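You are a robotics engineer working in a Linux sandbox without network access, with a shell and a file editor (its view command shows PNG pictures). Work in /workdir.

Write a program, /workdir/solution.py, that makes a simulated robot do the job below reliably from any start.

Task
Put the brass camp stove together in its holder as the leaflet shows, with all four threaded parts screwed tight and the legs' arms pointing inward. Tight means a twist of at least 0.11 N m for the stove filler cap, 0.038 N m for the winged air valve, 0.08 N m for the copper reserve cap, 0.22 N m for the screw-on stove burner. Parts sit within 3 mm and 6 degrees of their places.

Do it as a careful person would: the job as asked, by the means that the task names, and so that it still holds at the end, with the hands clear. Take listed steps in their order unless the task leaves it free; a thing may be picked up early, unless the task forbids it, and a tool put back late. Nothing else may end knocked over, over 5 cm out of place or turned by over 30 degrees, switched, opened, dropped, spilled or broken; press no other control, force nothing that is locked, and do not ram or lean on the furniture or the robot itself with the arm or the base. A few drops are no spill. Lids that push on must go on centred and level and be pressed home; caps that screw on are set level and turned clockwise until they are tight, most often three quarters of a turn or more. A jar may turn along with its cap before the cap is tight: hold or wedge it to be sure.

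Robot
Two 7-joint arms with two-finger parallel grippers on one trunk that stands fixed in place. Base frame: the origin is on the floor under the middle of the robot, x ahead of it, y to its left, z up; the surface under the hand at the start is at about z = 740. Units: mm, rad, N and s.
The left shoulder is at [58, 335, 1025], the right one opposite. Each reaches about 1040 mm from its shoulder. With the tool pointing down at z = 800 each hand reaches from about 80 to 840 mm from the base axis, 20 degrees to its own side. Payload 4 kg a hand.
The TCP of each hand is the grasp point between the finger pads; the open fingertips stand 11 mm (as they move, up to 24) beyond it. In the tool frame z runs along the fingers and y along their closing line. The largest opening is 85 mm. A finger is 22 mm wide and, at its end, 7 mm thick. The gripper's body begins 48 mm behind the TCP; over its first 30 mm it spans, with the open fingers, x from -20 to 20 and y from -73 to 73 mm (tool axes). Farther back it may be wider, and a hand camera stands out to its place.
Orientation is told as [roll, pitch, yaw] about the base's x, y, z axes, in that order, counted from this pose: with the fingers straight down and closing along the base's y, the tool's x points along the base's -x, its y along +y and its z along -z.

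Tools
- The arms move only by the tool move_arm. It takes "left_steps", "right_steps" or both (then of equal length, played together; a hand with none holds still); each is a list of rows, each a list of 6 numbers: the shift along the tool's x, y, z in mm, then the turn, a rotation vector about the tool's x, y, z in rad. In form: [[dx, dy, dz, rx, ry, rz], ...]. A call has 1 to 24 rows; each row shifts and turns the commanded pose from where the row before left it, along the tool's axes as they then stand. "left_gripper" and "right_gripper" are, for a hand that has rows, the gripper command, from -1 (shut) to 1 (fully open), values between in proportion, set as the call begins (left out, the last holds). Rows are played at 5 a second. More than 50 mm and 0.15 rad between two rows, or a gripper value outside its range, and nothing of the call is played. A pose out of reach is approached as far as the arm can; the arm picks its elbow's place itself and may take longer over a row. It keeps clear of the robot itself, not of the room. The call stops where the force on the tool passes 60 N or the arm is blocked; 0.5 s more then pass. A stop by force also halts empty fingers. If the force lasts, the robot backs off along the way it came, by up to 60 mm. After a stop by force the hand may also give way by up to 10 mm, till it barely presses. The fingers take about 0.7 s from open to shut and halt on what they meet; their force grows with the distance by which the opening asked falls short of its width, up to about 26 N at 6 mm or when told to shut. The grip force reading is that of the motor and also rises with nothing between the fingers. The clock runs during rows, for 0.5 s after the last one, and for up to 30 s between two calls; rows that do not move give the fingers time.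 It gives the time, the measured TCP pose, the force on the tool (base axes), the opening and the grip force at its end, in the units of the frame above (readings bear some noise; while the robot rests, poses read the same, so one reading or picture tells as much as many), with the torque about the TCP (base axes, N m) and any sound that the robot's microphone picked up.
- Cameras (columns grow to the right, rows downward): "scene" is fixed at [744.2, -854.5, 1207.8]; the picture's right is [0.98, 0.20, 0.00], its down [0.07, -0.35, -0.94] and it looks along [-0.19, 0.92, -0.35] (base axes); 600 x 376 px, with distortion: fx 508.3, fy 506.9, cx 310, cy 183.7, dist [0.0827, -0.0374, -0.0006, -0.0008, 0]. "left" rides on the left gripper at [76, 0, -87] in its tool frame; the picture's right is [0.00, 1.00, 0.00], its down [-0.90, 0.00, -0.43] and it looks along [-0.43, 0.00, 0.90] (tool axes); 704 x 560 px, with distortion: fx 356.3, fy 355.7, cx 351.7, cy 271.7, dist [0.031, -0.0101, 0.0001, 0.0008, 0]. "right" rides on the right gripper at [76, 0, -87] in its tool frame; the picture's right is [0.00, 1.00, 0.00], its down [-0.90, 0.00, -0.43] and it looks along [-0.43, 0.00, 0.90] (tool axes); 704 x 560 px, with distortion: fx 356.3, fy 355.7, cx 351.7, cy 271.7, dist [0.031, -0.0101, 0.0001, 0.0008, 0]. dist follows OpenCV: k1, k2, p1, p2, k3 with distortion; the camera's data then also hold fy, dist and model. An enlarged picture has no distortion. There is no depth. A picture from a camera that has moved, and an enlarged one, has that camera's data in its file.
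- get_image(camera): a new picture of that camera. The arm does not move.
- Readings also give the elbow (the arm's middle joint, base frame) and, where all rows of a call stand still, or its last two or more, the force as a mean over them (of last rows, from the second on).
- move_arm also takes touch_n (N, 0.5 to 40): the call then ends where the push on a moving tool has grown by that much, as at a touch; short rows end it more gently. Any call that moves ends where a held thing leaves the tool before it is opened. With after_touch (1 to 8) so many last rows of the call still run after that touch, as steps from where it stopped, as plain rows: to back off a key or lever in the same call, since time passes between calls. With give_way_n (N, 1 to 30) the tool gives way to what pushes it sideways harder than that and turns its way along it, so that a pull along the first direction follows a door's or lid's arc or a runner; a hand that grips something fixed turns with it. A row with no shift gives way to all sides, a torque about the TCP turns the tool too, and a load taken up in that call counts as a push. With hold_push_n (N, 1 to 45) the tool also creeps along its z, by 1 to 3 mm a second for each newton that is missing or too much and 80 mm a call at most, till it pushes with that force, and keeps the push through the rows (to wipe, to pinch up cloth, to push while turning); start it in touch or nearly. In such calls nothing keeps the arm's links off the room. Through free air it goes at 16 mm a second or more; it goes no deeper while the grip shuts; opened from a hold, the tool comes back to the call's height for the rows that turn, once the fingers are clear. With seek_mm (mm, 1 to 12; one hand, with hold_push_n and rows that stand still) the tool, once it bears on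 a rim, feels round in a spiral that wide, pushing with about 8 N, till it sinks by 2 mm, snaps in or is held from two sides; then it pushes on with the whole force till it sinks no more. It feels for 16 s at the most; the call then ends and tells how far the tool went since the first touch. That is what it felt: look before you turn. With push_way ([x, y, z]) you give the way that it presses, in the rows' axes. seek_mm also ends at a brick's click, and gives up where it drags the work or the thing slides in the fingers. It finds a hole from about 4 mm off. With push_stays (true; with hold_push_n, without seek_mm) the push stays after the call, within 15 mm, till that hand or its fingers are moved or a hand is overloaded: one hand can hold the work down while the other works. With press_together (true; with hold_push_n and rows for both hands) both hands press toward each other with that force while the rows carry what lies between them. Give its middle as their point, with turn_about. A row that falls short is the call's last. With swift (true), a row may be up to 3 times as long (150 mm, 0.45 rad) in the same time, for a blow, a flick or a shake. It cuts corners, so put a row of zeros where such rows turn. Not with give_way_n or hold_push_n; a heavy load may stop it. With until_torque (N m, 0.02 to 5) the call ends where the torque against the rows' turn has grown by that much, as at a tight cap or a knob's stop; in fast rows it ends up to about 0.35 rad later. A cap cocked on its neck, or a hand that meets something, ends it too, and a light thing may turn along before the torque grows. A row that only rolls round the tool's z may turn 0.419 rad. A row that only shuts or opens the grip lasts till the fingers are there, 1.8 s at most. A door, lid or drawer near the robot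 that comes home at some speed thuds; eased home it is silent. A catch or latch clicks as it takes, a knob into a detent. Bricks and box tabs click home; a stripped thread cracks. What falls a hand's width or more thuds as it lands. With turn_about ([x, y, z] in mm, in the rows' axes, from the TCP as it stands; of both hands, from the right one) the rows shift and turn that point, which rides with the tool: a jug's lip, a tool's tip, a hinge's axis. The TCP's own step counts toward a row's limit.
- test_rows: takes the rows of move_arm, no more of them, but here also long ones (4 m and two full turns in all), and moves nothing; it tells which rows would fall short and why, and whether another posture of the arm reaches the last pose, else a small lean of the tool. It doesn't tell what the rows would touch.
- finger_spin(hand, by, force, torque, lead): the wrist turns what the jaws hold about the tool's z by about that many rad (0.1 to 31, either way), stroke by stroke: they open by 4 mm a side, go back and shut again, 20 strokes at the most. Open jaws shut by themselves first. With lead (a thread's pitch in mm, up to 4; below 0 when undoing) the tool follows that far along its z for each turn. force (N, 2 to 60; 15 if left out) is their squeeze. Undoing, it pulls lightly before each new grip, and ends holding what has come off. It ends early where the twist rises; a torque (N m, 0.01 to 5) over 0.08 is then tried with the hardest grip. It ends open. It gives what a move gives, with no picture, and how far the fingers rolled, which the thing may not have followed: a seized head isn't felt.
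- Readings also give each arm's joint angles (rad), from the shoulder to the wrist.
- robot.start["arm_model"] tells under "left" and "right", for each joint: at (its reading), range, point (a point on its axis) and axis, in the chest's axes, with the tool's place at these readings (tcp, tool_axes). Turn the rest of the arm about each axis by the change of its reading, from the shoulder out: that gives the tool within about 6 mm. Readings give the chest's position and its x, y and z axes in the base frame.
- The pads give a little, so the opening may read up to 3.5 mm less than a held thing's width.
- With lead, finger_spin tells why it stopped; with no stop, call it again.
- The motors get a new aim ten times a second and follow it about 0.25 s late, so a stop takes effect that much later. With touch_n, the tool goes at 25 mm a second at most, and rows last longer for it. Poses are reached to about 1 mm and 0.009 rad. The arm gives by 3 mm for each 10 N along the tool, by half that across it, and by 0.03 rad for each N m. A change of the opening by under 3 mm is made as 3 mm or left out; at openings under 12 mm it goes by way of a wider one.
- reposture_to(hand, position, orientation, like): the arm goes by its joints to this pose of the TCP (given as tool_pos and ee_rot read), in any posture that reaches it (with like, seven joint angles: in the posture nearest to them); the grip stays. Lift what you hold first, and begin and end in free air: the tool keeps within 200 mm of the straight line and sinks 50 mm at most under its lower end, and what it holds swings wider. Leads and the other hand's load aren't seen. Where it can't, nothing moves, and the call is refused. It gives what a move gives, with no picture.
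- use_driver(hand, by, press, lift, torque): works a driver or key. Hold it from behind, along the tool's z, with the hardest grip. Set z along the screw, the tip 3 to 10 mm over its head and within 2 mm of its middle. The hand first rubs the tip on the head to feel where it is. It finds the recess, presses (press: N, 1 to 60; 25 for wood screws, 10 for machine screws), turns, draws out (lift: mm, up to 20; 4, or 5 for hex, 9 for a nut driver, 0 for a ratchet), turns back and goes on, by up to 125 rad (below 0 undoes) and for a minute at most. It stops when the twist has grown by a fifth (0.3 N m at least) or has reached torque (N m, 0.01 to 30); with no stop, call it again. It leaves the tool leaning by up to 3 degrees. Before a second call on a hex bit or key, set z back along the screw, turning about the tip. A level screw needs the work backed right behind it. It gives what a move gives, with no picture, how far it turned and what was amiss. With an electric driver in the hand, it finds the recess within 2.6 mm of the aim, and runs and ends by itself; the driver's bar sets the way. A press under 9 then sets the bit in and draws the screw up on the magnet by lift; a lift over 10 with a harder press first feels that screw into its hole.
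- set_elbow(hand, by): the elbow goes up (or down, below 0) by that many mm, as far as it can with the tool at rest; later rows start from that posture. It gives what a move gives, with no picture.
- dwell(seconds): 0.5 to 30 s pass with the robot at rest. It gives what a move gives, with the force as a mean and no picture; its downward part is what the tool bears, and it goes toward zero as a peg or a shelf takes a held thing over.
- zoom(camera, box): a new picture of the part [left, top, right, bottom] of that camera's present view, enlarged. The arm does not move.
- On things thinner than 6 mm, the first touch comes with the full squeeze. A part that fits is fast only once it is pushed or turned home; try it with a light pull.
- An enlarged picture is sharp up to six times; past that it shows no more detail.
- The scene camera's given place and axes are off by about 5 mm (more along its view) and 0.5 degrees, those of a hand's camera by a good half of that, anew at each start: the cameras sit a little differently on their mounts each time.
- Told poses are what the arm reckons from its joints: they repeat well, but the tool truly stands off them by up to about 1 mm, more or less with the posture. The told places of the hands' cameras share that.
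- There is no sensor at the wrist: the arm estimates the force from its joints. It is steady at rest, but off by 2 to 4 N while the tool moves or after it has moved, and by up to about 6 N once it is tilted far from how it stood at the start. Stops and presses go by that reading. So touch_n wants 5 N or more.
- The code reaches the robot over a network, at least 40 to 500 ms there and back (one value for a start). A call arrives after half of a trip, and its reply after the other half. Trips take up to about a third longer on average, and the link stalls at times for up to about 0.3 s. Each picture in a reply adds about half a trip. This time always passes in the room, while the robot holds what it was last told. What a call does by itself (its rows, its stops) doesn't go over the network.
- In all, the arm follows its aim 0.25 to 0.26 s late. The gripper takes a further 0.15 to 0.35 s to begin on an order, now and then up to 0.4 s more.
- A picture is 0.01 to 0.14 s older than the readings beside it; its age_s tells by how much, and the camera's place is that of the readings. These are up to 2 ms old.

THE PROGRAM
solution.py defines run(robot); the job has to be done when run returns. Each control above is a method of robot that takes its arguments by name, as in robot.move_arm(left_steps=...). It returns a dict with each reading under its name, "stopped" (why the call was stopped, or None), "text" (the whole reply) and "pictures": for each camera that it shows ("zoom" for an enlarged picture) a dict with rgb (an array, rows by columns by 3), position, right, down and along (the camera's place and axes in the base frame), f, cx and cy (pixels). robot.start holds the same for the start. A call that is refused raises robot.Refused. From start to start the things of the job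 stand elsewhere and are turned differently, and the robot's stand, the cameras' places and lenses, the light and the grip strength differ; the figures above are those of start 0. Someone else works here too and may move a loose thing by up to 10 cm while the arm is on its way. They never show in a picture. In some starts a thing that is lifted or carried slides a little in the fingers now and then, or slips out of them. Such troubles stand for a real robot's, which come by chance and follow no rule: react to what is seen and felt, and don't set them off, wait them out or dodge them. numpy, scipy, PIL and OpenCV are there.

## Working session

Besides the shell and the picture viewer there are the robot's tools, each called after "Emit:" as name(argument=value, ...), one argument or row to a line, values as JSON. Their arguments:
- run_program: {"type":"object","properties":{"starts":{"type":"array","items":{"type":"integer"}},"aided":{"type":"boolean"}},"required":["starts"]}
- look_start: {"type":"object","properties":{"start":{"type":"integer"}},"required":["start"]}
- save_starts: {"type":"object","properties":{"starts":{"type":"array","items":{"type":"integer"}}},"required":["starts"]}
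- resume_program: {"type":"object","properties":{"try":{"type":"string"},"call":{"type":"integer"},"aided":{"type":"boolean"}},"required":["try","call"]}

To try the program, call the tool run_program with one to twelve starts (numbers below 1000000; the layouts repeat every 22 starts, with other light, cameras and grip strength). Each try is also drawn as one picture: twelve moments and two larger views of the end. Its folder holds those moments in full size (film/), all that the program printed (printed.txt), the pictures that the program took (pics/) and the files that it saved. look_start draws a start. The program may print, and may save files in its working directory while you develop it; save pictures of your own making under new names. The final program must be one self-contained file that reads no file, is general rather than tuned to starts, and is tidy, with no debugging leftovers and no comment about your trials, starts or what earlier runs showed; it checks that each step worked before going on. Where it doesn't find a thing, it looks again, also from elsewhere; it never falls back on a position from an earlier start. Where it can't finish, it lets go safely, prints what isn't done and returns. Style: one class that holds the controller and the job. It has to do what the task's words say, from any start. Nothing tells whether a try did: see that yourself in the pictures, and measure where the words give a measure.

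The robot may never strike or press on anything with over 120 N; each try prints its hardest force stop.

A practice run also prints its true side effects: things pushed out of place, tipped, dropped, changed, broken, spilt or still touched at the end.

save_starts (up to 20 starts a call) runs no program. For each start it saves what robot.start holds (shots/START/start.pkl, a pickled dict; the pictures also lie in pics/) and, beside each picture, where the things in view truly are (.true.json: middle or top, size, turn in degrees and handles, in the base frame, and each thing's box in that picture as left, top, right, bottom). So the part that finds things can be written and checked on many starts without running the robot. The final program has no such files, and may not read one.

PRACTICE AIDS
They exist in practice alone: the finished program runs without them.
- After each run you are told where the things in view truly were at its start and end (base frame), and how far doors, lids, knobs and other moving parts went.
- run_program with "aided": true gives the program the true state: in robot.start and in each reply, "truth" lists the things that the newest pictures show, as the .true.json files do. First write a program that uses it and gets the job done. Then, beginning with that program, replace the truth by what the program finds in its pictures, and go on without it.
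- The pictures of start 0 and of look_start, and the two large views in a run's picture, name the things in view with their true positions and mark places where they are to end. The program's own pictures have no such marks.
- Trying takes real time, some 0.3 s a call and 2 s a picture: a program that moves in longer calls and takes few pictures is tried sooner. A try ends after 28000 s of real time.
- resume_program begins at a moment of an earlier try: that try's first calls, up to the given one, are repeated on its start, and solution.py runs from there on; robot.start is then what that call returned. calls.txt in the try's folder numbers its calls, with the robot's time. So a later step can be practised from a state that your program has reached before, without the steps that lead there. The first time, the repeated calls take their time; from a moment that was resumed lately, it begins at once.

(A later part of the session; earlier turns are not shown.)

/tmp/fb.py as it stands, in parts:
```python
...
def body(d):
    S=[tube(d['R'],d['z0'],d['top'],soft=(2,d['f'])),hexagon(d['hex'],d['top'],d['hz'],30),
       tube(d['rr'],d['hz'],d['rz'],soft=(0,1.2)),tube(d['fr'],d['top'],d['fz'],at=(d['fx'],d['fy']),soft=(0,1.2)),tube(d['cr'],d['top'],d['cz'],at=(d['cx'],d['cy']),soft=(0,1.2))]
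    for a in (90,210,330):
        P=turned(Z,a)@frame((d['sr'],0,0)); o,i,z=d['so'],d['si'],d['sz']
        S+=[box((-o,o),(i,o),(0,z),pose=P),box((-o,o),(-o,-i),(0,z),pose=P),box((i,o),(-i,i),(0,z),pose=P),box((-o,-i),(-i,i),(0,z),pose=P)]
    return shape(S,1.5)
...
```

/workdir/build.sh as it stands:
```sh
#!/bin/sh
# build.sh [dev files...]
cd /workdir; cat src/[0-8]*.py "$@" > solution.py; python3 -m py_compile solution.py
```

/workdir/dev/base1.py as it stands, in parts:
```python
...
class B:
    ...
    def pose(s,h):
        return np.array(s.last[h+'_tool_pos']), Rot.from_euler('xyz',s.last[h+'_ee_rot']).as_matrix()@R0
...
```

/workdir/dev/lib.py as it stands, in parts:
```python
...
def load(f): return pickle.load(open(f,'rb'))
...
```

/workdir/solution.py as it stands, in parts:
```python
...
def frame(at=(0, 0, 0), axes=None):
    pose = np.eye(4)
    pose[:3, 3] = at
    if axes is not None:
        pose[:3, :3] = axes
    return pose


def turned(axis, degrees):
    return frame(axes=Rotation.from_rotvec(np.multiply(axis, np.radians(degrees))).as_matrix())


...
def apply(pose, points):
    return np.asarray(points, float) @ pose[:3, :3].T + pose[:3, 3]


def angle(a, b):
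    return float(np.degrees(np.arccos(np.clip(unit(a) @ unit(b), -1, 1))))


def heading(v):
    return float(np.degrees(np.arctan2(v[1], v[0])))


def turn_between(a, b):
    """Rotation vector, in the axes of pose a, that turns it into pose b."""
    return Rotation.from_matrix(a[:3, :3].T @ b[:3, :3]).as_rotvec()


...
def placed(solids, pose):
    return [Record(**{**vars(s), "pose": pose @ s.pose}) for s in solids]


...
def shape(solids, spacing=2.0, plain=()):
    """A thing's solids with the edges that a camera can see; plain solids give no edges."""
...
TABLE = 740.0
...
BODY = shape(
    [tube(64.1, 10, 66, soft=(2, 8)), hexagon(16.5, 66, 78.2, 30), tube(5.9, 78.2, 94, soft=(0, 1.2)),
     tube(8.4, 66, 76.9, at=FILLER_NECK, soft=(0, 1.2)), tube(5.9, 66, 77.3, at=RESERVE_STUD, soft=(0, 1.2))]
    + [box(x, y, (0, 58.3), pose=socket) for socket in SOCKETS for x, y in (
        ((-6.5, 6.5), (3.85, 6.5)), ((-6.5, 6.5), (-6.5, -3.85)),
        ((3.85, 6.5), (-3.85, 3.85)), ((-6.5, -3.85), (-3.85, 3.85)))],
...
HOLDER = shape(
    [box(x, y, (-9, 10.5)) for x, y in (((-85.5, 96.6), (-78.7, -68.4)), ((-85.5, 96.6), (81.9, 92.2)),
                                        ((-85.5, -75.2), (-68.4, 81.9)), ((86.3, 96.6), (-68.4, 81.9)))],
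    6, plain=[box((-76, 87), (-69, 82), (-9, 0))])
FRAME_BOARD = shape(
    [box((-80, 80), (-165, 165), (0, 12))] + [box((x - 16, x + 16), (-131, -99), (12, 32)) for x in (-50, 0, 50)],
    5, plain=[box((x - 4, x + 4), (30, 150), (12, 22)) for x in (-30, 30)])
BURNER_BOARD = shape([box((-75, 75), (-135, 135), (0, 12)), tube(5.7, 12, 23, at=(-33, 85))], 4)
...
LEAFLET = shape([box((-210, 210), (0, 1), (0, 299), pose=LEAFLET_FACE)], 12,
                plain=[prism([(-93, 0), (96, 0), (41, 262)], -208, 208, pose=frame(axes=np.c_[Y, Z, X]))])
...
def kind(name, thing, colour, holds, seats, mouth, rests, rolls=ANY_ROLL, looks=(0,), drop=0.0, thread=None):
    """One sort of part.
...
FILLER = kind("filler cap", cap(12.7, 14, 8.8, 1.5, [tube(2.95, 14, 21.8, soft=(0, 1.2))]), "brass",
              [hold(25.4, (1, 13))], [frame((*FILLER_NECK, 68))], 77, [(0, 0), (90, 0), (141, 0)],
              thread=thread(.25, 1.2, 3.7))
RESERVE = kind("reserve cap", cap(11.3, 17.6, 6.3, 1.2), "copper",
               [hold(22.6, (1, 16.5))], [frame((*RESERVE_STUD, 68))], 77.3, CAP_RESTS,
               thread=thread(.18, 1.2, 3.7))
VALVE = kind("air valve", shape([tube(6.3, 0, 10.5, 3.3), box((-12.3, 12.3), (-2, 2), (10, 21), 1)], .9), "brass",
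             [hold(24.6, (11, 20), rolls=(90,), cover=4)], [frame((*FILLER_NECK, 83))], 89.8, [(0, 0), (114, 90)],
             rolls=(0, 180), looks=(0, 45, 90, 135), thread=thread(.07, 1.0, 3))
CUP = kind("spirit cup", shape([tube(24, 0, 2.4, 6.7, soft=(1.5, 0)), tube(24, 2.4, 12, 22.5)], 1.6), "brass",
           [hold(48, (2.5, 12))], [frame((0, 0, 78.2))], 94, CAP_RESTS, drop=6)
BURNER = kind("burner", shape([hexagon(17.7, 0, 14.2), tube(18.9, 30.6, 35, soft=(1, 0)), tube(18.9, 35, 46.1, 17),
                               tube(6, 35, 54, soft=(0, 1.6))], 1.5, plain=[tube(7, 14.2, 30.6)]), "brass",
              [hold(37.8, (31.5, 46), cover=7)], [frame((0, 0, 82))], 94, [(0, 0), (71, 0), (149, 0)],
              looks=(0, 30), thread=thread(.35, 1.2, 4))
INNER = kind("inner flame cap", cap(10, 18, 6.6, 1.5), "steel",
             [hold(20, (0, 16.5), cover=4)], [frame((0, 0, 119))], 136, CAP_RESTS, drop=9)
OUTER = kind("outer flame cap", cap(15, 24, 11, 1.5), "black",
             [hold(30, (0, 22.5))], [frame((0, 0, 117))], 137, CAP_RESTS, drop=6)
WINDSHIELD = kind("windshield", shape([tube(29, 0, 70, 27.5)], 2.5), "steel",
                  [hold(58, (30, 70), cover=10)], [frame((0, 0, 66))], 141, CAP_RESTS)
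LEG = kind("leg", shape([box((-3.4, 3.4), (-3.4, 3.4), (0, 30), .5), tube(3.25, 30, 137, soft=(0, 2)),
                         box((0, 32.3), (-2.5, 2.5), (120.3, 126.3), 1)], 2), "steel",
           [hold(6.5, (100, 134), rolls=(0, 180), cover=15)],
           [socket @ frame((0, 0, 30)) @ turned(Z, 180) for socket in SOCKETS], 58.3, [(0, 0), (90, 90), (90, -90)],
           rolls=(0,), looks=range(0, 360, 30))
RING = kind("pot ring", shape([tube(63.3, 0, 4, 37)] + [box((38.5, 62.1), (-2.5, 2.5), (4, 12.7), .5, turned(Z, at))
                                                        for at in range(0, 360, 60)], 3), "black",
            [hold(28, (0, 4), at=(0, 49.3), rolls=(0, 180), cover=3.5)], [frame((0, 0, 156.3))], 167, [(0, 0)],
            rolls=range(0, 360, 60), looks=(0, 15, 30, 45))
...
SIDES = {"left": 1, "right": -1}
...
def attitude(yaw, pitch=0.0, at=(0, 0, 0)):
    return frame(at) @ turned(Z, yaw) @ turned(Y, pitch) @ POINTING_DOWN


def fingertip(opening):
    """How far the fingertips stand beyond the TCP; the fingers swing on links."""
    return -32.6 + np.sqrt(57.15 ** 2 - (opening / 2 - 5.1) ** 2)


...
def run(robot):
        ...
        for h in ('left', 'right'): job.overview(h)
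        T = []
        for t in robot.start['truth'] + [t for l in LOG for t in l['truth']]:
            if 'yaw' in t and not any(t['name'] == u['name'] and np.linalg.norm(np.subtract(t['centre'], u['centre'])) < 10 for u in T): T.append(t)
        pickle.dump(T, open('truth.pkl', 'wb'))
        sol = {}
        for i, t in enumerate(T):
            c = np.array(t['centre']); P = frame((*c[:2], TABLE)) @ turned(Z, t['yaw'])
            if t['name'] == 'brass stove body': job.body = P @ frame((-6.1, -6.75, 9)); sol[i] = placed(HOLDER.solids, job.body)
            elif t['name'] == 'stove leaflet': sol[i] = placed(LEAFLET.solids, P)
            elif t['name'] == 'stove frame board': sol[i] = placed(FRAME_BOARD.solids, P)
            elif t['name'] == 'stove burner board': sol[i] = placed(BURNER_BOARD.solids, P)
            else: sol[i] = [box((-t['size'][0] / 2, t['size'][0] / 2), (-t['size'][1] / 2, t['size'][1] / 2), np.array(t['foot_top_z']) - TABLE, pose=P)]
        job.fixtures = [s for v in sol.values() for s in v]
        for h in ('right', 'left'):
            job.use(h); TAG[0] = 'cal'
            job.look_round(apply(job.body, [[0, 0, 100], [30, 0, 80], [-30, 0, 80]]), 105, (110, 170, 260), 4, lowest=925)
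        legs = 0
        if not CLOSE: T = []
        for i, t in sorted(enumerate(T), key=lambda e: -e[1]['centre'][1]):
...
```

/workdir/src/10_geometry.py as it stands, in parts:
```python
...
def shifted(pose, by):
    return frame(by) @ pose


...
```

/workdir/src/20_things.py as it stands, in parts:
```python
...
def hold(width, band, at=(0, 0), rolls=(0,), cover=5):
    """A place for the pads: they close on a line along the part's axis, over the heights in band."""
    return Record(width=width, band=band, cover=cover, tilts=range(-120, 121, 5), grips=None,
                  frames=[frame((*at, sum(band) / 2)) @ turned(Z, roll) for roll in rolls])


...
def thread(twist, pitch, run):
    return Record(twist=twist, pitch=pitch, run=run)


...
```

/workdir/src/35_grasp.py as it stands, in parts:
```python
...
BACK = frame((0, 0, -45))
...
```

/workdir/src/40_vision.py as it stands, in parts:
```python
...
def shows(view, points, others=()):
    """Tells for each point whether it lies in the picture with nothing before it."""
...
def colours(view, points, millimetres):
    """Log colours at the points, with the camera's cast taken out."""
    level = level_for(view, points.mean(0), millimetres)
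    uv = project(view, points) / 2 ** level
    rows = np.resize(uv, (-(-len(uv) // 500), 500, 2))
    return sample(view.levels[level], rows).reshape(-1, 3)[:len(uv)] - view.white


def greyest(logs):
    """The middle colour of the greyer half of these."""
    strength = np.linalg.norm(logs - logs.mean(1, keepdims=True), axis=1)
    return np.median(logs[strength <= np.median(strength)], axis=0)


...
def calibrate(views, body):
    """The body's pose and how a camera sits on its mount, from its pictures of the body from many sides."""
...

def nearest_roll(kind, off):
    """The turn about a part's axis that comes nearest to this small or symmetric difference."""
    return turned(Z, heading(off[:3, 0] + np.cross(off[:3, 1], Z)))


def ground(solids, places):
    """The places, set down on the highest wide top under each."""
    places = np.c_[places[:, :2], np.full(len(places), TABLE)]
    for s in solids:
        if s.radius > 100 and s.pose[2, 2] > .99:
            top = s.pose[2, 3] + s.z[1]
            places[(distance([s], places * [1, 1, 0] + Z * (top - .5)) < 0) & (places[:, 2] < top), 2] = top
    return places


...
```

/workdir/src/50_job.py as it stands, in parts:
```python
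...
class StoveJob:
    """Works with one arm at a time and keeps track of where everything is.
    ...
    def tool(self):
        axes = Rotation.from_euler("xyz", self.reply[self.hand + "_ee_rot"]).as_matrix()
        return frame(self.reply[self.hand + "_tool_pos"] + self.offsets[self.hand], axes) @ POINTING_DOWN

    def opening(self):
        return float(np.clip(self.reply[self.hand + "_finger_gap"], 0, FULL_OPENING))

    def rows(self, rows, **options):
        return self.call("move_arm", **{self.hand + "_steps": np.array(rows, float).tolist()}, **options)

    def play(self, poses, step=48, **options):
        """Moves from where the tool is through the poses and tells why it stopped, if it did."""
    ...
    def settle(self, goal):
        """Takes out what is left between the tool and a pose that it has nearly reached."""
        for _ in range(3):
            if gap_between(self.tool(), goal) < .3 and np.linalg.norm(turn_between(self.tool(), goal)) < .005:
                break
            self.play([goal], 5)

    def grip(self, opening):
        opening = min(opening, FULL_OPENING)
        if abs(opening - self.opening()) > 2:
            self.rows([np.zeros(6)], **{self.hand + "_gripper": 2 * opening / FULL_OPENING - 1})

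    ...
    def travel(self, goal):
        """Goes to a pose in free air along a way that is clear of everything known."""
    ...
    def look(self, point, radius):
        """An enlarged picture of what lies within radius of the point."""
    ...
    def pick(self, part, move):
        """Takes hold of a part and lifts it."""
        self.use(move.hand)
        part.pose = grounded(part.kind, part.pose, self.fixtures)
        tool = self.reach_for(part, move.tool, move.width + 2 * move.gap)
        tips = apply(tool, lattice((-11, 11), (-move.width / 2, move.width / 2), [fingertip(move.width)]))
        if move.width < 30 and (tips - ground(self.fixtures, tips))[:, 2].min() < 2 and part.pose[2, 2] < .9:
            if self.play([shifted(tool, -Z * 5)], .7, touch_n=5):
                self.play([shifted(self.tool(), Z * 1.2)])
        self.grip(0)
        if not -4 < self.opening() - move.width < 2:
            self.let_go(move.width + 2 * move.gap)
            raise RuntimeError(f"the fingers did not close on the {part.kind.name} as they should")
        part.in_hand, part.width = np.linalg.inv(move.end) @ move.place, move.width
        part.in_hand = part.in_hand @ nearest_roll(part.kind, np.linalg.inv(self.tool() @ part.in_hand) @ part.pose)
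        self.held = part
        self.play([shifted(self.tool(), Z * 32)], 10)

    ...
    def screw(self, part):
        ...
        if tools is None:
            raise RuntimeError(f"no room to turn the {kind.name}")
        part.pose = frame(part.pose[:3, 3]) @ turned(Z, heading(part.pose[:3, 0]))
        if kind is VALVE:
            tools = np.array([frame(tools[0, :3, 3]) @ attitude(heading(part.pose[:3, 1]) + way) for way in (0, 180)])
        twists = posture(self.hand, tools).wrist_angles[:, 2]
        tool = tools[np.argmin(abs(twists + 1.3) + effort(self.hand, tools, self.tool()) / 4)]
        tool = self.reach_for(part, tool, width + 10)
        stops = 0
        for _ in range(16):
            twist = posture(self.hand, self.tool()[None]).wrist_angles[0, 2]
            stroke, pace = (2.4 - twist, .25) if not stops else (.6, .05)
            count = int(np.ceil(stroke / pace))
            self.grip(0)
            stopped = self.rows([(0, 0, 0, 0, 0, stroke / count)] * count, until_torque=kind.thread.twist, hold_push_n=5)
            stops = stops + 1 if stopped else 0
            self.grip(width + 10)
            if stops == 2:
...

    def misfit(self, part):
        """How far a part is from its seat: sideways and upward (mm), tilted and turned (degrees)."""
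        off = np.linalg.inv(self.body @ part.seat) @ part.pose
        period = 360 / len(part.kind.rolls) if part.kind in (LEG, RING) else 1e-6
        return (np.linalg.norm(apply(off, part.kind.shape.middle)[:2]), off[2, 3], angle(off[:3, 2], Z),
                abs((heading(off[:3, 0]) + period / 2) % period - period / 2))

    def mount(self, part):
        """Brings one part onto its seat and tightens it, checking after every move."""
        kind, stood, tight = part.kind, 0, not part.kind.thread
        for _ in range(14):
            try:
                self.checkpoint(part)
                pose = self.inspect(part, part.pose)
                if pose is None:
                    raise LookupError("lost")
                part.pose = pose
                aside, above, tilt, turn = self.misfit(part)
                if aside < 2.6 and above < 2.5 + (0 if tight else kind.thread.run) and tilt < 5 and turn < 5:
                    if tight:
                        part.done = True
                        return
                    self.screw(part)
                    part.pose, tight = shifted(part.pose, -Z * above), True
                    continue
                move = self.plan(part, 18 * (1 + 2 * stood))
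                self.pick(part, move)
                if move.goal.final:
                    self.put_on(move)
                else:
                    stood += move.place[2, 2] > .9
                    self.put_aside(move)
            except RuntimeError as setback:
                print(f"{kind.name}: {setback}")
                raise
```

```bash
cd /workdir && python3 - <<'E'
s=open('src/40_vision.py').read()
a=s.index('def nearest_roll'); b=s.index('def ground(')
s=s[:a]+'''def squeezed(planned, actual):
    """A part's pose in the hand once the pads have centred it as planned; along the pads it stays as it was."""
    off = np.linalg.inv(planned) @ actual
    planned = planned @ turned(Z, heading(off[:3, 0] + np.cross(off[:3, 1], Z)))
    off = actual @ np.linalg.inv(planned)
    return frame(off[:3, 3] * [1, 0, 1]) @ turned(Y, np.degrees(turn_between(np.eye(4), off)[1])) @ planned


'''+s[b:]
open('src/40_vision.py','w').write(s)
s=open('src/50_job.py').read()
s=s.replace('''        part.in_hand, part.width = np.linalg.inv(move.end) @ move.place, move.width
        part.in_hand = part.in_hand @ nearest_roll(part.kind, np.linalg.inv(self.tool() @ part.in_hand) @ part.pose)
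        self.held = part
''','''        part.in_hand = squeezed(np.linalg.inv(move.end) @ move.place, np.linalg.inv(self.tool()) @ part.pose)
        part.width, self.held = move.width, part
''').replace("                self.checkpoint(part)\n","")
open('src/50_job.py','w').write(s)
E
cat > dev/wrap.py <<'E'


# ================= development only
import pickle, time, traceback, base64, zlib
np.set_printoptions(precision=1, suppress=True, linewidth=200)
LOG = []; STATES = {}; RESUME = None; VERBOSE = False
NAMES = {'stove filler cap': FILLER, 'copper reserve cap': RESERVE, 'winged air valve': VALVE, 'spirit cup': CUP,
         'screw-on stove burner': BURNER, 'inner flame cap': INNER, 'black outer flame cap': OUTER,
         'stove windshield': WINDSHIELD, 'stove leg': LEG, 'iron pot ring': RING}
CALLS = [0]; TAG = ['']; T0 = time.time()
def wrap(name, before=None, after=None):
    old = getattr(StoveJob, name)
    def new(self, *a, **k):
        s = before(self, *a, **k) if before else None
        out = old(self, *a, **k)
        if after: after(self, out, s, *a, **k)
        return out
    setattr(StoveJob, name, new)
def rv(a, b): return np.degrees(turn_between(a, b))
def say(self, *a): print(f"{CALLS[0]:4d} {self.reply['t']:5.0f}", *a, flush=True)
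def _count(self, *a, **k): CALLS[0] += 1
def _called(self, out, s, control, **a):
    h = self.hand; opts = {k: v for k, v in a.items() if not k.endswith('steps') and k not in ('box', 'camera', 'push_way')}
    extra = [l for l in self.reply['text'].split('\n') if any(w in l for w in ('sound', 'felt', 'seek', 'rolled', 'sank', 'went'))]
    if out or extra or VERBOSE or 'hold_push_n' in a or a.get('touch_n') == 5:
        say(self, '   ', control[:6], opts, self.tool()[:3, 3], f"a7 {self.reply[h + '_joint angles'][6]:.2f}", 'F', np.array(self.reply[h + '_wrist_force']), 'Mz', self.reply[h + '_moment'][2], 'gap', self.opening(), (out or '')[:90], *extra)
wrap('call', _count, _called)
def _snapped(self, v, s, box):
    LOG.append(dict(tag=TAG[0], call=CALLS[0], hand=self.hand, tool=self.tool(), opening=self.opening(), mount=self.mounts[self.hand], offset=self.offsets[self.hand], white=self.whites[self.hand], body=self.body,
                    held=self.held and (self.held.kind.name, self.held.in_hand), parts=[p.pose for p in self.parts], truth=self.reply.get('truth')))
wrap('snap', None, _snapped)
def state(self):
    return dict(hand=self.hand, mounts=dict(self.mounts), offsets=dict(self.offsets), whites=dict(self.whites), body=self.body, fixtures=[vars(s) for s in self.fixtures], marks=list(self.marks),
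                lenses={h: dict(f=l['f'], cx=l['cx'], cy=l['cy'], rgb=np.zeros((*l['rgb'].shape[:2], 0))) for h, l in self.lenses.items()},
                held=[i for i, p in enumerate(self.parts) if p is self.held], parts=[{k: v for k, v in vars(p).items() if k != 'kind'} for p in self.parts])
def _inspect(self, part, *a, **k):
    STATES[CALLS[0]] = state(self); TAG[0] = part.kind.name; flush()
    say(self, '==', part.kind.name, f'real {time.time() - T0:.0f}')
def _inspected(self, pose, s, part, *a, **k):
    if pose is None: return say(self, ' not found')
    old = part.pose; part.pose = pose; m = np.array(self.misfit(part)); part.pose = old
    say(self, ' found', self.hand[0], pose[:3, 3], f'tilt {angle(pose[:3, 2], Z):.1f}', *(['in body', (np.linalg.inv(self.body) @ pose)[:3, 3], 'misfit', m] if m[0] < 15 else []), LASTFIT)
wrap('inspect', _inspect, _inspected)
LASTFIT = []
_closest = closest_fit
def closest_fit(kind, pose, views, others):
    f = _closest(kind, pose, views, others); LASTFIT[:] = [len(views), round(f.score, 2), round(f.share, 2), round(float(f.tint), 2)]; return f
def _planned(self, p, s, *a):
    G = np.linalg.inv(p.place) @ p.end
    say(self, f" plan {p.hand[0]} {'seat' if p.goal.final else p.place[:3, 3]} cost {p.cost:.0f} w {p.width:.0f} gap {p.gap} lean {angle(-p.tool[:3, 2], Z):.0f}/{angle(-p.end[:3, 2], Z):.0f} tip {apply(G, [0, 0, fingertip(p.width)])} {time.time() - s:.0f}s")
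wrap('plan', lambda *a: time.time(), _planned)
wrap('reach_for', lambda self, part, *a: part.pose, lambda self, t, s, part, *a: say(self, ' reach: part moved', (part.pose - s)[:3, 3], 'err', (self.tool() - t)[:3, 3]))
wrap('pick', None, lambda self, o, s, part, m: say(self, ' picked', self.opening()))
wrap('refit_held', lambda self, v: self.held.in_hand, lambda self, f, s, v: say(self, ' held', (self.held.in_hand - s)[:3, 3], np.degrees(Rotation.from_matrix(self.held.in_hand[:3, :3] @ s[:3, :3].T).as_rotvec()), f'{f.share:.2f} {f.count}'))
wrap('refit_body', lambda self, v: self.body, lambda self, f, s, v: say(self, ' body', (self.body - s)[:3, 3], f'{rv(s, self.body)[2]:.1f} {f.share:.2f} {f.count}'))
wrap('let_go', lambda self, o: self.held and say(self, ' let go at', (np.linalg.inv(self.body) @ self.tool() @ self.held.in_hand)[:3, 3]))
wrap('unwind', lambda self: say(self, 'UNWIND', self.reply['stopped'], self.reply[self.hand + '_joint angles']))
def flush():
    pickle.dump(LOG, open('log.pkl', 'wb')); pickle.dump(STATES, open('states.pkl', 'wb'))
def restore(robot):
    call, S = pickle.loads(zlib.decompress(base64.b64decode(RESUME))); CALLS[0] = call
    robot.start['pictures'] = {**robot.start.get('pictures', {}), **S['lenses']}
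    job = StoveJob(robot); job.still = False
    for k, v in S.items():
        if k not in ('parts', 'held', 'fixtures'): setattr(job, k, v)
    job.fixtures = [Record(**s) for s in S['fixtures']]
    for p, d in zip(job.parts, S['parts']): vars(p).update(d)
    return job
E
cat > dev/aided.py <<'E'
def true_survey(job, robot):
    T = []
    for t in robot.start['truth']:
        if 'yaw' in t and not any(t['name'] == u['name'] and np.linalg.norm(np.subtract(t['centre'], u['centre'])) < 10 for u in T): T.append(t)
    for t in T:
        c = np.array(t['centre']); P = frame((*c[:2], TABLE)) @ turned(Z, t['yaw'])
        k = {'stove leaflet': LEAFLET, 'stove frame board': FRAME_BOARD, 'stove burner board': BURNER_BOARD}.get(t['name'])
        if t['name'] == 'brass stove body': job.body = P @ frame((-6.1, -6.75, 9)); job.fixtures += placed(HOLDER.solids, job.body)
        elif k:
            job.fixtures += placed(k.solids, P)
            if k is not LEAFLET: job.marks += list(apply(P, k.points))
        elif t['name'] in NAMES:
            k = NAMES[t['name']]; p = next(p for p in job.parts if p.kind is k and p.pose is None)
            p.pose = frame(c) @ turned(Z, t['yaw']) @ frame((-14.5 * (k is LEG), 0, 0) - k.shape.middle); job.marks.append(c)
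    job.marks += list(apply(job.body, HOLDER.points))
    TAG[0] = 'cal'; bodies = {}
    for h in ('right', 'left'):
        bodies[h] = job.calibrate(h)
        ring = apply(bodies[h], [(r * np.cos(a), r * np.sin(a), -9) for r in (130, 160, 190) for a in np.arange(0, 6.28, .1)])
        job.travel(attitude(0, 0, (job.body[0, 3] - 80, job.body[1, 3] + 40 * SIDES[h], 1050))); v = job.look(job.body[:3, 3], 200)
        job.whites[h] = greyest(colours(v, ring, 2)[shows(v, ring, placed(BODY.solids[:1], job.body))])
        print(h, bodies[h][:3, 3], job.mounts[h][:3, 3], rv(np.eye(4), job.mounts[h]), job.whites[h])
    job.body = bodies['left']; job.offsets['right'] = (bodies['left'] - bodies['right'])[:3, 3]
def run(robot):
    try:
        if RESUME: job = restore(robot)
        else: job = StoveJob(robot); true_survey(job, robot)
        for i, part in enumerate(job.parts):
            if i >= UNTIL: break
            if not part.done: job.mount(part)
        STATES[CALLS[0]] = state(job)
    except Exception:
        traceback.print_exc()
    flush(); print('calls', CALLS[0], 'real', round(time.time() - T0), 'sim', job.reply['t'])
UNTIL = 12
E
cat > dev/resume.py <<'E'
"""resume.py RUN CALL [extra python]: writes dev/r.py with the state embedded."""
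import sys,pickle,zlib,base64
S=pickle.load(open(f'/workdir/runs/{sys.argv[1]}/states.pkl','rb')); c=int(sys.argv[2])
open('/workdir/dev/r.py','w').write(f"RESUME = {base64.b64encode(zlib.compress(pickle.dumps((c,S[c])))).decode()!r}\n"+'\n'.join(sys.argv[3:])+'\n')
E
echo 'UNTIL = 3' > dev/r.py; ./build.sh dev/wrap.py dev/aided.py dev/r.py; wc solution.py
```

```text
 1465  9784 77682 solution.py
```

Emit:
run_program(
  starts=[10],
  aided=true,
)

```text
start 10: the program ran to its end; ended at 269 s after 169 calls; force stops 0; side effects: none; picture: runs/012_start10/film.png
truly, at the start (base frame, mm): spirit cup middle [418.0, 14.0, 746.0], turned -132.0 degrees; inner flame cap middle [742.0, -165.0, 749.0], turned -37.0 degrees; black outer flame cap middle [746.0, 78.0, 752.0], turned -117.0 degrees; stove windshield middle [375.0, 152.0, 787.0], turned 33.0 degrees; stove leg middle [292.0, 133.0, 820.0], turned -135.0 degrees; stove leg middle [327.0, 97.0, 820.0], turned -135.0 degrees; stove leg middle [362.0, 62.0, 820.0], turned -135.0 degrees; iron pot ring middle [461.0, 230.0, 768.0], turned -45.0 degrees; stove filler cap middle [426.0, -74.0, 751.0], turned 126.0 degrees; winged air valve middle [491.0, -79.0, 746.0], turned -107.0 degrees; copper reserve cap middle [633.0, -142.0, 761.0], turned -35.0 degrees; screw-on stove burner middle [502.0, -138.0, 757.0], turned 96.0 degrees; stove frame board middle [397.0, 166.0, 756.0], turned -45.0 degrees; brass stove body middle [575.0, 57.0, 796.0], turned -45.0 degrees; stove leaflet middle [777.0, 296.0, 873.0], turned -41.0 degrees; stove burner board middle [679.0, -99.0, 751.0], turned -45.0 degrees
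truly, at the end (base frame, mm): spirit cup middle [418.0, 14.0, 746.0], turned -132.0 degrees; inner flame cap middle [742.0, -165.0, 749.0], turned -37.0 degrees; black outer flame cap middle [746.0, 78.0, 752.0], turned -117.0 degrees; stove windshield middle [375.0, 152.0, 787.0], turned 33.0 degrees; stove leg middle [292.0, 133.0, 820.0], turned -135.0 degrees; stove leg middle [327.0, 97.0, 820.0], turned -135.0 degrees; stove leg middle [362.0, 62.0, 820.0], turned -135.0 degrees; iron pot ring middle [461.0, 230.0, 768.0], turned -45.0 degrees; stove filler cap middle [534.0, 26.0, 828.0], turned 46.0 degrees; winged air valve middle [491.0, -79.0, 746.0], turned -107.0 degrees; copper reserve cap middle [554.0, 101.0, 828.0], turned 18.0 degrees; screw-on stove burner middle [502.0, -138.0, 757.0], turned 96.0 degrees; brass stove body middle [575.0, 58.0, 796.0], turned -45.0 degrees; stove burner board middle [679.0, -99.0, 751.0], turned -45.0 degrees; stove frame board middle [397.0, 166.0, 756.0], turned -45.0 degrees; stove leaflet middle [777.0, 296.0, 873.0], turned -41.0 degrees
ove_a {'until_torque': 0.25, 'hold_push_n': 5} [531.6  23.9 844.3] a7 2.59 F [-2.1 -0.9  4.1] Mz 0.04 gap 25.5 
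 121   209     move_a {'until_torque': 0.25, 'hold_push_n': 5} [532.8  23.6 844.5] a7 -0.52 F [-2.1  0.   0.4] Mz -0.19 gap 25.2 stopped in row 5 (left hand): the torque grew by the amount asked; the commanded pose is n
 127   215     move_a {'until_torque': 0.25, 'hold_push_n': 5} [533.4  23.7 844.3] a7 -0.47 F [-0.1  0.4  0.5] Mz -0.14 gap 25.5 stopped in row 3 (left hand): the torque grew by the amount asked; the commanded pose is n
 129   217 == filler cap real 189
 135   223  found l [533.8  23.8 817.8] tilt 0.3 in body [  0.3 -44.5  68.5] misfit [0.6 0.5 0.3 0. ] [2, 0.74, 0.81, 0.95]
 135   223 == reserve cap real 194
 142   236  found r [ 633.2 -142.9  752.4] tilt 1.1 [2, 0.67, 0.73, 0.94]
 142   236  plan r seat cost 14 w 23 gap 6 lean 1/0 tip [-0.  -0.   0.8] 1s
 150   247  reach: part moved [ 0.2 -0.1  0.3] err [ 0.2 -0.   0.1]
 152   250  picked 22.8
 155   254  held [-0.5  0.2  0.2] [ 0.  -2.3  0. ] 0.78 148
 155   254  body [0.8 1.2 0.3] 0.4 0.61 329
 160   259     move_a {'touch_n': 5} [552.6  98.7 849.6] a7 0.21 F [0.  0.7 1.1] Mz 0.15 gap 22.8 stopped in row 5 (right hand): the force on the tool changed by as much as was asked; the 
 161   261     move_a {'hold_push_n': 8, 'seek_mm': 3} [552.9  99.4 844. ] a7 0.21 F [1.3 0.9 0.5] Mz 0.15 gap 22.8 stopped in row 3 (right hand): it sank and bears again, or is held from two sides; the com the right tool went since the first touch: [0.2, 0.3, -5.8] stopped in row 3 (right hand): it sank and bears again, or is held from two sides; the commanded pose is now the measured one
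 161   261  let go at [-38.8  22.6  69.2]
 163   264 == reserve cap real 229
 169   269  found r [553.9 100.2 819.4] tilt 0.8 in body [-38.9  22.6  70. ] misfit [0.2 2.  0.8 0. ] [2, 0.77, 0.83, 0.82]
Traceback (most recent call last):
  File "solution.py", line 1459, in run
    if not part.done: job.mount(part)
                      ~~~~~~~~~^^^^^^
  File "solution.py", line 1349, in mount
    self.screw(part)
    ~~~~~~~~~~^^^^^^
  File "solution.py", line 1296, in screw
    tools = twisting_grasps(self.hand, kind, part.pose, self.obstacles(part))
  File "solution.py", line 663, in twisting_grasps
    for depth in range(hold.band[0], hold.band[1] - hold.cover):
                 ~~~~~^^^^^^^^^^^^^^^^^^^^^^^^^^^^^^^^^^^^^^^^^
TypeError: 'float' object cannot be interpreted as an integer
calls 169 real 234 sim 269.2
```

```bash
cd /workdir && head -50 runs/012_start10/printed.txt | cut -c1-230
```

```text
right [566.5  57.4 749. ] [ 0.3 -3.1  4.4] [-0.3 -0.   0. ] [4.9 4.9 4.8]
left [565.6  56.  749. ] [ 1.6  0.3 -9.9] [ 0.1  0.2 -0.2] [5.  4.9 4.8]
  34    61 == filler cap real 40
  40    68  found l [425.9 -74.4 740.2] tilt 1.6 [2, 0.73, 0.8, 0.87]
  40    68  plan l seat cost 14 w 25 gap 6 lean 2/0 tip [0. 0. 1.] 1s
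  49    79  reach: part moved [ 0.2  0.4 -0.2] err [-0.1 -0.4 -0.3]
  51    82  picked 25.5
  54    86  held [-0.1 -0.9 -0. ] [ 0.1  0.2 -0. ] 0.76 172
  54    86  body [-0.6 -0.4  0.2] 0.1 0.62 378
  59    91     move_a {'touch_n': 5} [532.4  24.1 845.4] a7 1.65 F [-1.8 -0.3  4.5] Mz -0.02 gap 25.5 
  59    91  let go at [  0.2 -45.1  71.5]
  61    94 == filler cap real 69
  67   100  found l [533.1  24.1 820.6] tilt 0.2 in body [ -0.4 -44.8  71.4] misfit [0.4 3.4 0.2 0. ] [2, 0.75, 0.82, 0.96]
  76   112  reach: part moved [-0.6  0.1  0.3] err [-0.2 -0.5  0.3]
  78   117     move_a {'until_torque': 0.25, 'hold_push_n': 5} [532.5  24.4 845.7] a7 -0.09 F [-0.1  1.2  0.3] Mz 0.08 gap 25.5 stopped in row 5 (left hand): the torque grew by the amount asked; the commanded pose is n
  81   122     move_a {'until_torque': 0.25, 'hold_push_n': 5} [532.6  24.6 845.6] a7 0.41 F [-3.3 -1.1  5.6] Mz -0.04 gap 25.5 
  87   134     move_a {'until_torque': 0.25, 'hold_push_n': 5} [532.5  24.3 845.8] a7 2.17 F [-2.4  2.9  4.6] Mz -0.15 gap 25.5 
  94   152     move_a {'until_torque': 0.25, 'hold_push_n': 5} [532.6  23.9 845.3] a7 2.55 F [-2.6  0.9  6.1] Mz -0.18 gap 24.8 
 101   172     move_a {'until_torque': 0.25, 'hold_push_n': 5} [532.8  23.7 844.8] a7 2.63 F [-2.9  2.4  4.9] Mz -0.05 gap 25.2 
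 111   194     move_a {'until_torque': 0.25, 'hold_push_n': 5} [531.6  23.9 844.3] a7 2.59 F [-2.1 -0.9  4.1] Mz 0.04 gap 25.5 
 121   209     move_a {'until_torque': 0.25, 'hold_push_n': 5} [532.8  23.6 844.5] a7 -0.52 F [-2.1  0.   0.4] Mz -0.19 gap 25.2 stopped in row 5 (left hand): the torque grew by the amount asked; the commanded pose is n
 127   215     move_a {'until_torque': 0.25, 'hold_push_n': 5} [533.4  23.7 844.3] a7 -0.47 F [-0.1  0.4  0.5] Mz -0.14 gap 25.5 stopped in row 3 (left hand): the torque grew by the amount asked; the commanded pose is n
 129   217 == filler cap real 189
 135   223  found l [533.8  23.8 817.8] tilt 0.3 in body [  0.3 -44.5  68.5] misfit [0.6 0.5 0.3 0. ] [2, 0.74, 0.81, 0.95]
 135   223 == reserve cap real 194
 142   236  found r [ 633.2 -142.9  752.4] tilt 1.1 [2, 0.67, 0.73, 0.94]
 142   236  plan r seat cost 14 w 23 gap 6 lean 1/0 tip [-0.  -0.   0.8] 1s
 150   247  reach: part moved [ 0.2 -0.1  0.3] err [ 0.2 -0.   0.1]
 152   250  picked 22.8
 155   254  held [-0.5  0.2  0.2] [ 0.  -2.3  0. ] 0.78 148
 155   254  body [0.8 1.2 0.3] 0.4 0.61 329
 160   259     move_a {'touch_n': 5} [552.6  98.7 849.6] a7 0.21 F [0.  0.7 1.1] Mz 0.15 gap 22.8 stopped in row 5 (right hand): the force on the tool changed by as much as was asked; the 
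 161   261     move_a {'hold_push_n': 8, 'seek_mm': 3} [552.9  99.4 844. ] a7 0.21 F [1.3 0.9 0.5] Mz 0.15 gap 22.8 stopped in row 3 (right hand): it sank and bears again, or is held from two sides; the com the right tool went sin
 161   261  let go at [-38.8  22.6  69.2]
 163   264 == reserve cap real 229
 169   269  found r [553.9 100.2 819.4] tilt 0.8 in body [-38.9  22.6  70. ] misfit [0.2 2.  0.8 0. ] [2, 0.77, 0.83, 0.82]
Traceback (most recent call last):
  File "solution.py", line 1459, in run
    if not part.done: job.mount(part)
                      ~~~~~~~~~^^^^^^
  File "solution.py", line 1349, in mount
    self.screw(part)
    ~~~~~~~~~~^^^^^^
  File "solution.py", line 1296, in screw
    tools = twisting_grasps(self.hand, kind, part.pose, self.obstacles(part))
  File "solution.py", line 663, in twisting_grasps
    for depth in range(hold.band[0], hold.band[1] - hold.cover):
                 ~~~~~^^^^^^^^^^^^^^^^^^^^^^^^^^^^^^^^^^^^^^^^^
TypeError: 'float' object cannot be interpreted as an integer
calls 169 real 234 sim 269.2
```

```bash
cd /workdir && python3 - <<'E'
s=open('src/35_grasp.py').read()
s=s.replace("for depth in range(hold.band[0], hold.band[1] - hold.cover):","for depth in np.arange(hold.band[0], hold.band[1] - hold.cover):")
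open('src/35_grasp.py','w').write(s)
s=open('src/50_job.py').read()
a=s.index("        stops = 0\n"); b=s.index("    def misfit")
s=s[:a]+'''        stops, sunk = 0, 1.0
        for _ in range(16):
            twist = self.wrist_twist()
            stroke, pace = (2.4 - twist, .25) if not stops else (.6, .05)
            count = int(np.ceil(stroke / pace))
            lead = kind.thread.pitch / (2 * np.pi)
            self.grip(0)
            stopped = self.rows([(0, 0, 1, 0, 0, 0)] + [(0, 0, lead * stroke / count, 0, 0, stroke / count)] * count,
                                until_torque=kind.thread.twist)
            stops = stops + 1 if stopped else 0
            self.grip(width + 10)
            if stops == 2:
                break
            tool = shifted(tool, -Z * lead * (self.wrist_twist() - twist))
            now = frame(tool[:3, 3]) @ attitude(heading(-self.tool()[:3, 0]))
            twist = self.wrist_twist()
            back = (np.pi if kind is VALVE else twist + 2.4) * (twist > 1.5 or not stops and twist > .8)
            if back:
                self.rows([(0, 0, 0, 0, 0, -back / 13)] * 13)
            self.settle(now @ turned(Z, -np.degrees(back)))
        self.extra(part)
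        self.play([self.tool() @ BACK], 15)
        if stops < 2:
            raise RuntimeError(f"the {kind.name} does not get tight")

    def wrist_twist(self):
        return self.reply[self.hand + "_joint angles"][6] * SIDES[self.hand]

'''+s[b:]
open('src/50_job.py','w').write(s)
s=open('dev/wrap.py').read()
s=s.replace("'hold_push_n' in a or","'hold_push_n' in a or 'until_torque' in a or").replace("(out or '')[:90]","(out or '')[8:60].replace(' hand): ',')')").replace("say(self, '   ', control[:6], opts,","say(self, '  ', *[f'{k[:5]}={v}' for k, v in opts.items()],").replace("if any(w in l for w in ('sound', 'felt', 'seek', 'rolled', 'sank', 'went'))","if any(w in l for w in ('sound', 'felt', 'rolled', 'went', 'crack', 'thud', 'heard'))")
open('dev/wrap.py','w').write(s)
E
cat >> dev/aided.py <<'E'
def extra(self, part):
    self.grip(0); out = []
    for n in range(8):
        self.rows([(0, 0, 0, 0, 0, .05)] * 2 + [(0,) * 6] * 2); out.append(self.reply[self.hand + '_moment'][2])
    say(self, 'forced', out, self.opening())
    self.grip(part.kind.holds[0].width + 10)
StoveJob.extra = extra
E
python3 dev/resume.py 012_start10 163 'UNTIL = 5'; ./build.sh dev/wrap.py dev/aided.py dev/r.py
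```

```text
(no output)
```

Emit:
resume_program(
  try="012_start10",
  call=163,
)

```text
start 10: the program ran to its end; ended at 966 s after 439 calls; force stops 0; side effects: none; picture: runs/013_start10/film.png
truly, at the start (base frame, mm): spirit cup middle [418.0, 14.0, 746.0], turned -132.0 degrees; inner flame cap middle [742.0, -165.0, 749.0], turned -37.0 degrees; black outer flame cap middle [746.0, 78.0, 752.0], turned -117.0 degrees; stove windshield middle [375.0, 152.0, 787.0], turned 33.0 degrees; stove leg middle [292.0, 133.0, 820.0], turned -135.0 degrees; stove leg middle [327.0, 97.0, 820.0], turned -135.0 degrees; stove leg middle [362.0, 62.0, 820.0], turned -135.0 degrees; iron pot ring middle [461.0, 230.0, 768.0], turned -45.0 degrees; stove filler cap middle [426.0, -74.0, 751.0], turned 126.0 degrees; winged air valve middle [491.0, -79.0, 746.0], turned -107.0 degrees; copper reserve cap middle [633.0, -142.0, 761.0], turned -35.0 degrees; screw-on stove burner middle [502.0, -138.0, 757.0], turned 96.0 degrees; stove frame board middle [397.0, 166.0, 756.0], turned -45.0 degrees; brass stove body middle [575.0, 57.0, 796.0], turned -45.0 degrees; stove leaflet middle [777.0, 296.0, 873.0], turned -41.0 degrees; stove burner board middle [679.0, -99.0, 751.0], turned -45.0 degrees
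truly, at the end (base frame, mm): spirit cup middle [565.0, 57.0, 833.0], turned -20.0 degrees; inner flame cap middle [742.0, -165.0, 749.0], turned -37.0 degrees; black outer flame cap middle [746.0, 78.0, 752.0], turned -117.0 degrees; stove windshield middle [375.0, 152.0, 787.0], turned 33.0 degrees; stove leg middle [292.0, 133.0, 820.0], turned -135.0 degrees; stove leg middle [327.0, 97.0, 820.0], turned -135.0 degrees; stove leg middle [362.0, 62.0, 820.0], turned -135.0 degrees; iron pot ring middle [461.0, 230.0, 768.0], turned -45.0 degrees; stove filler cap middle [534.0, 25.0, 828.0], turned 45.0 degrees; winged air valve middle [534.0, 25.0, 843.0], turned -77.0 degrees; copper reserve cap middle [554.0, 100.0, 824.0], turned 18.0 degrees; screw-on stove burner middle [566.0, 57.0, 857.0], turned 0.0 degrees; brass stove body middle [575.0, 57.0, 796.0], turned -46.0 degrees; stove burner board middle [679.0, -99.0, 751.0], turned -45.0 degrees; stove frame board middle [397.0, 166.0, 756.0], turned -45.0 degrees; stove leaflet middle [777.0, 296.0, 873.0], turned -41.0 degrees
ged
 474   746    hold_=8 seek_=3 [565.3  55.2 888.5] a7 -0.64 F [ 1.  -2.2 11.3] Mz 0.11 gap 38.0  the right tool went since the first touch: [-1.6, -0.9, 0.0]
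 474   746  let go at [-0.3 -1.8 88.1]
 476   748 == burner real 727
 482   754  found r [564.6  55.3 837.5] tilt 0.1 in body [-0.6 -2.3 88.5] misfit [2.3 6.5 0.1 0. ] [2, 0.66, 0.72, 0.85]
 482   754  plan r seat cost 15 w 38 gap 6 lean 0/0 tip [-0.   0.  28.7] 0s
 490   763  reach: part moved [-0.1  0.1 -0.8] err [-0.4 -0.2 -0.3]
 492   766  picked 38.0
 495   768  held [-0.1 -0.2 -0.2] [ 0.1  0.2 -0.2] 0.74 285
 495   768  body [-1.1 -0.4  0. ] -0.0 0.67 279
 500   773    touch=5 [565.6  56.2 887.5] a7 -0.64 F [1.9 0.7 5.1] Mz 0.05 gap 38.0 in row 6 (right)the force on the tool changed
 501   790    hold_=8 seek_=3 [564.6  55.4 887.3] a7 -0.62 F [ 0.4 -1.3 10.1] Mz -0.03 gap 38.0  the right tool went since the first touch: [-1.1, -0.7, 0.0]
 501   790  let go at [ 0.1 -1.  87.6]
 503   793 == burner real 771
 509   798  found r [564.7  55.4 837.3] tilt 0.2 in body [-0.  -1.1 88.2] misfit [1.  6.2 0.2 0. ] [2, 0.69, 0.75, 0.87]
 518   809  reach: part moved [-0.   0.2 -0.1] err [-1.  -0.1 -0.1]
 520   815    until=0.35 [564.1  55.4 890.8] a7 -1.67 F [ 1.  -2.3  5.4] Mz 0.04 gap 37.5 
 527   829    until=0.35 [564.6  55.3 890.1] a7 -1.74 F [2.1 2.2 2.5] Mz 0.06 gap 38.0 
 534   844    until=0.35 [564.5  55.4 889.3] a7 -1.70 F [ 0.1 -1.   1.4] Mz 0.01 gap 38.0 
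 538   856    until=0.35 [564.8  55.7 888.5] a7 -1.69 F [0.2 0.9 1.3] Mz 0.08 gap 38.0 
 545   869    until=0.35 [565.1  56.  888.2] a7 -1.84 F [1.5 0.5 3.5] Mz 0.23 gap 38.0 
 552   886    until=0.35 [565.3  55.6 887.6] a7 -1.65 F [ 1.1 -1.5  1.5] Mz 0.11 gap 38.0 
 559   900    until=0.35 [565.1  55.9 887.1] a7 -1.83 F [ 2.6 -0.2  2.7] Mz 0.05 gap 37.5 
 566   914    until=0.35 [565.1  55.3 886.6] a7 -1.77 F [1.2 0.2 3.3] Mz 0.01 gap 38.0 
 573   929    until=0.35 [565.   55.4 885.1] a7 -1.68 F [ 2.2 -1.   3.6] Mz 0.1 gap 37.5 
 578   939    until=0.35 [564.7  55.  885.2] a7 0.62 F [1.2 0.9 1.3] Mz -0.3 gap 37.5 in row 8 (right)the torque grew by the amount
 584   944    until=0.35 [564.7  55.  885.3] a7 0.61 F [1.  0.6 1.7] Mz -0.03 gap 37.5 in row 4 (right)the torque grew by the amount
 594   958 forced [0.56, 0.45, 0.39, 0.53, 0.55, 0.48, 0.44, 0.44] 38.0
 596   961 == burner real 950
 602   966  found r [565.6  55.8 829.9] tilt 0.0 in body [ 0.3 -0.2 80.9] misfit [ 0.3 -1.1  0.   0. ] [2, 0.66, 0.71, 0.85]
calls 602 real 954 sim 966.1
```

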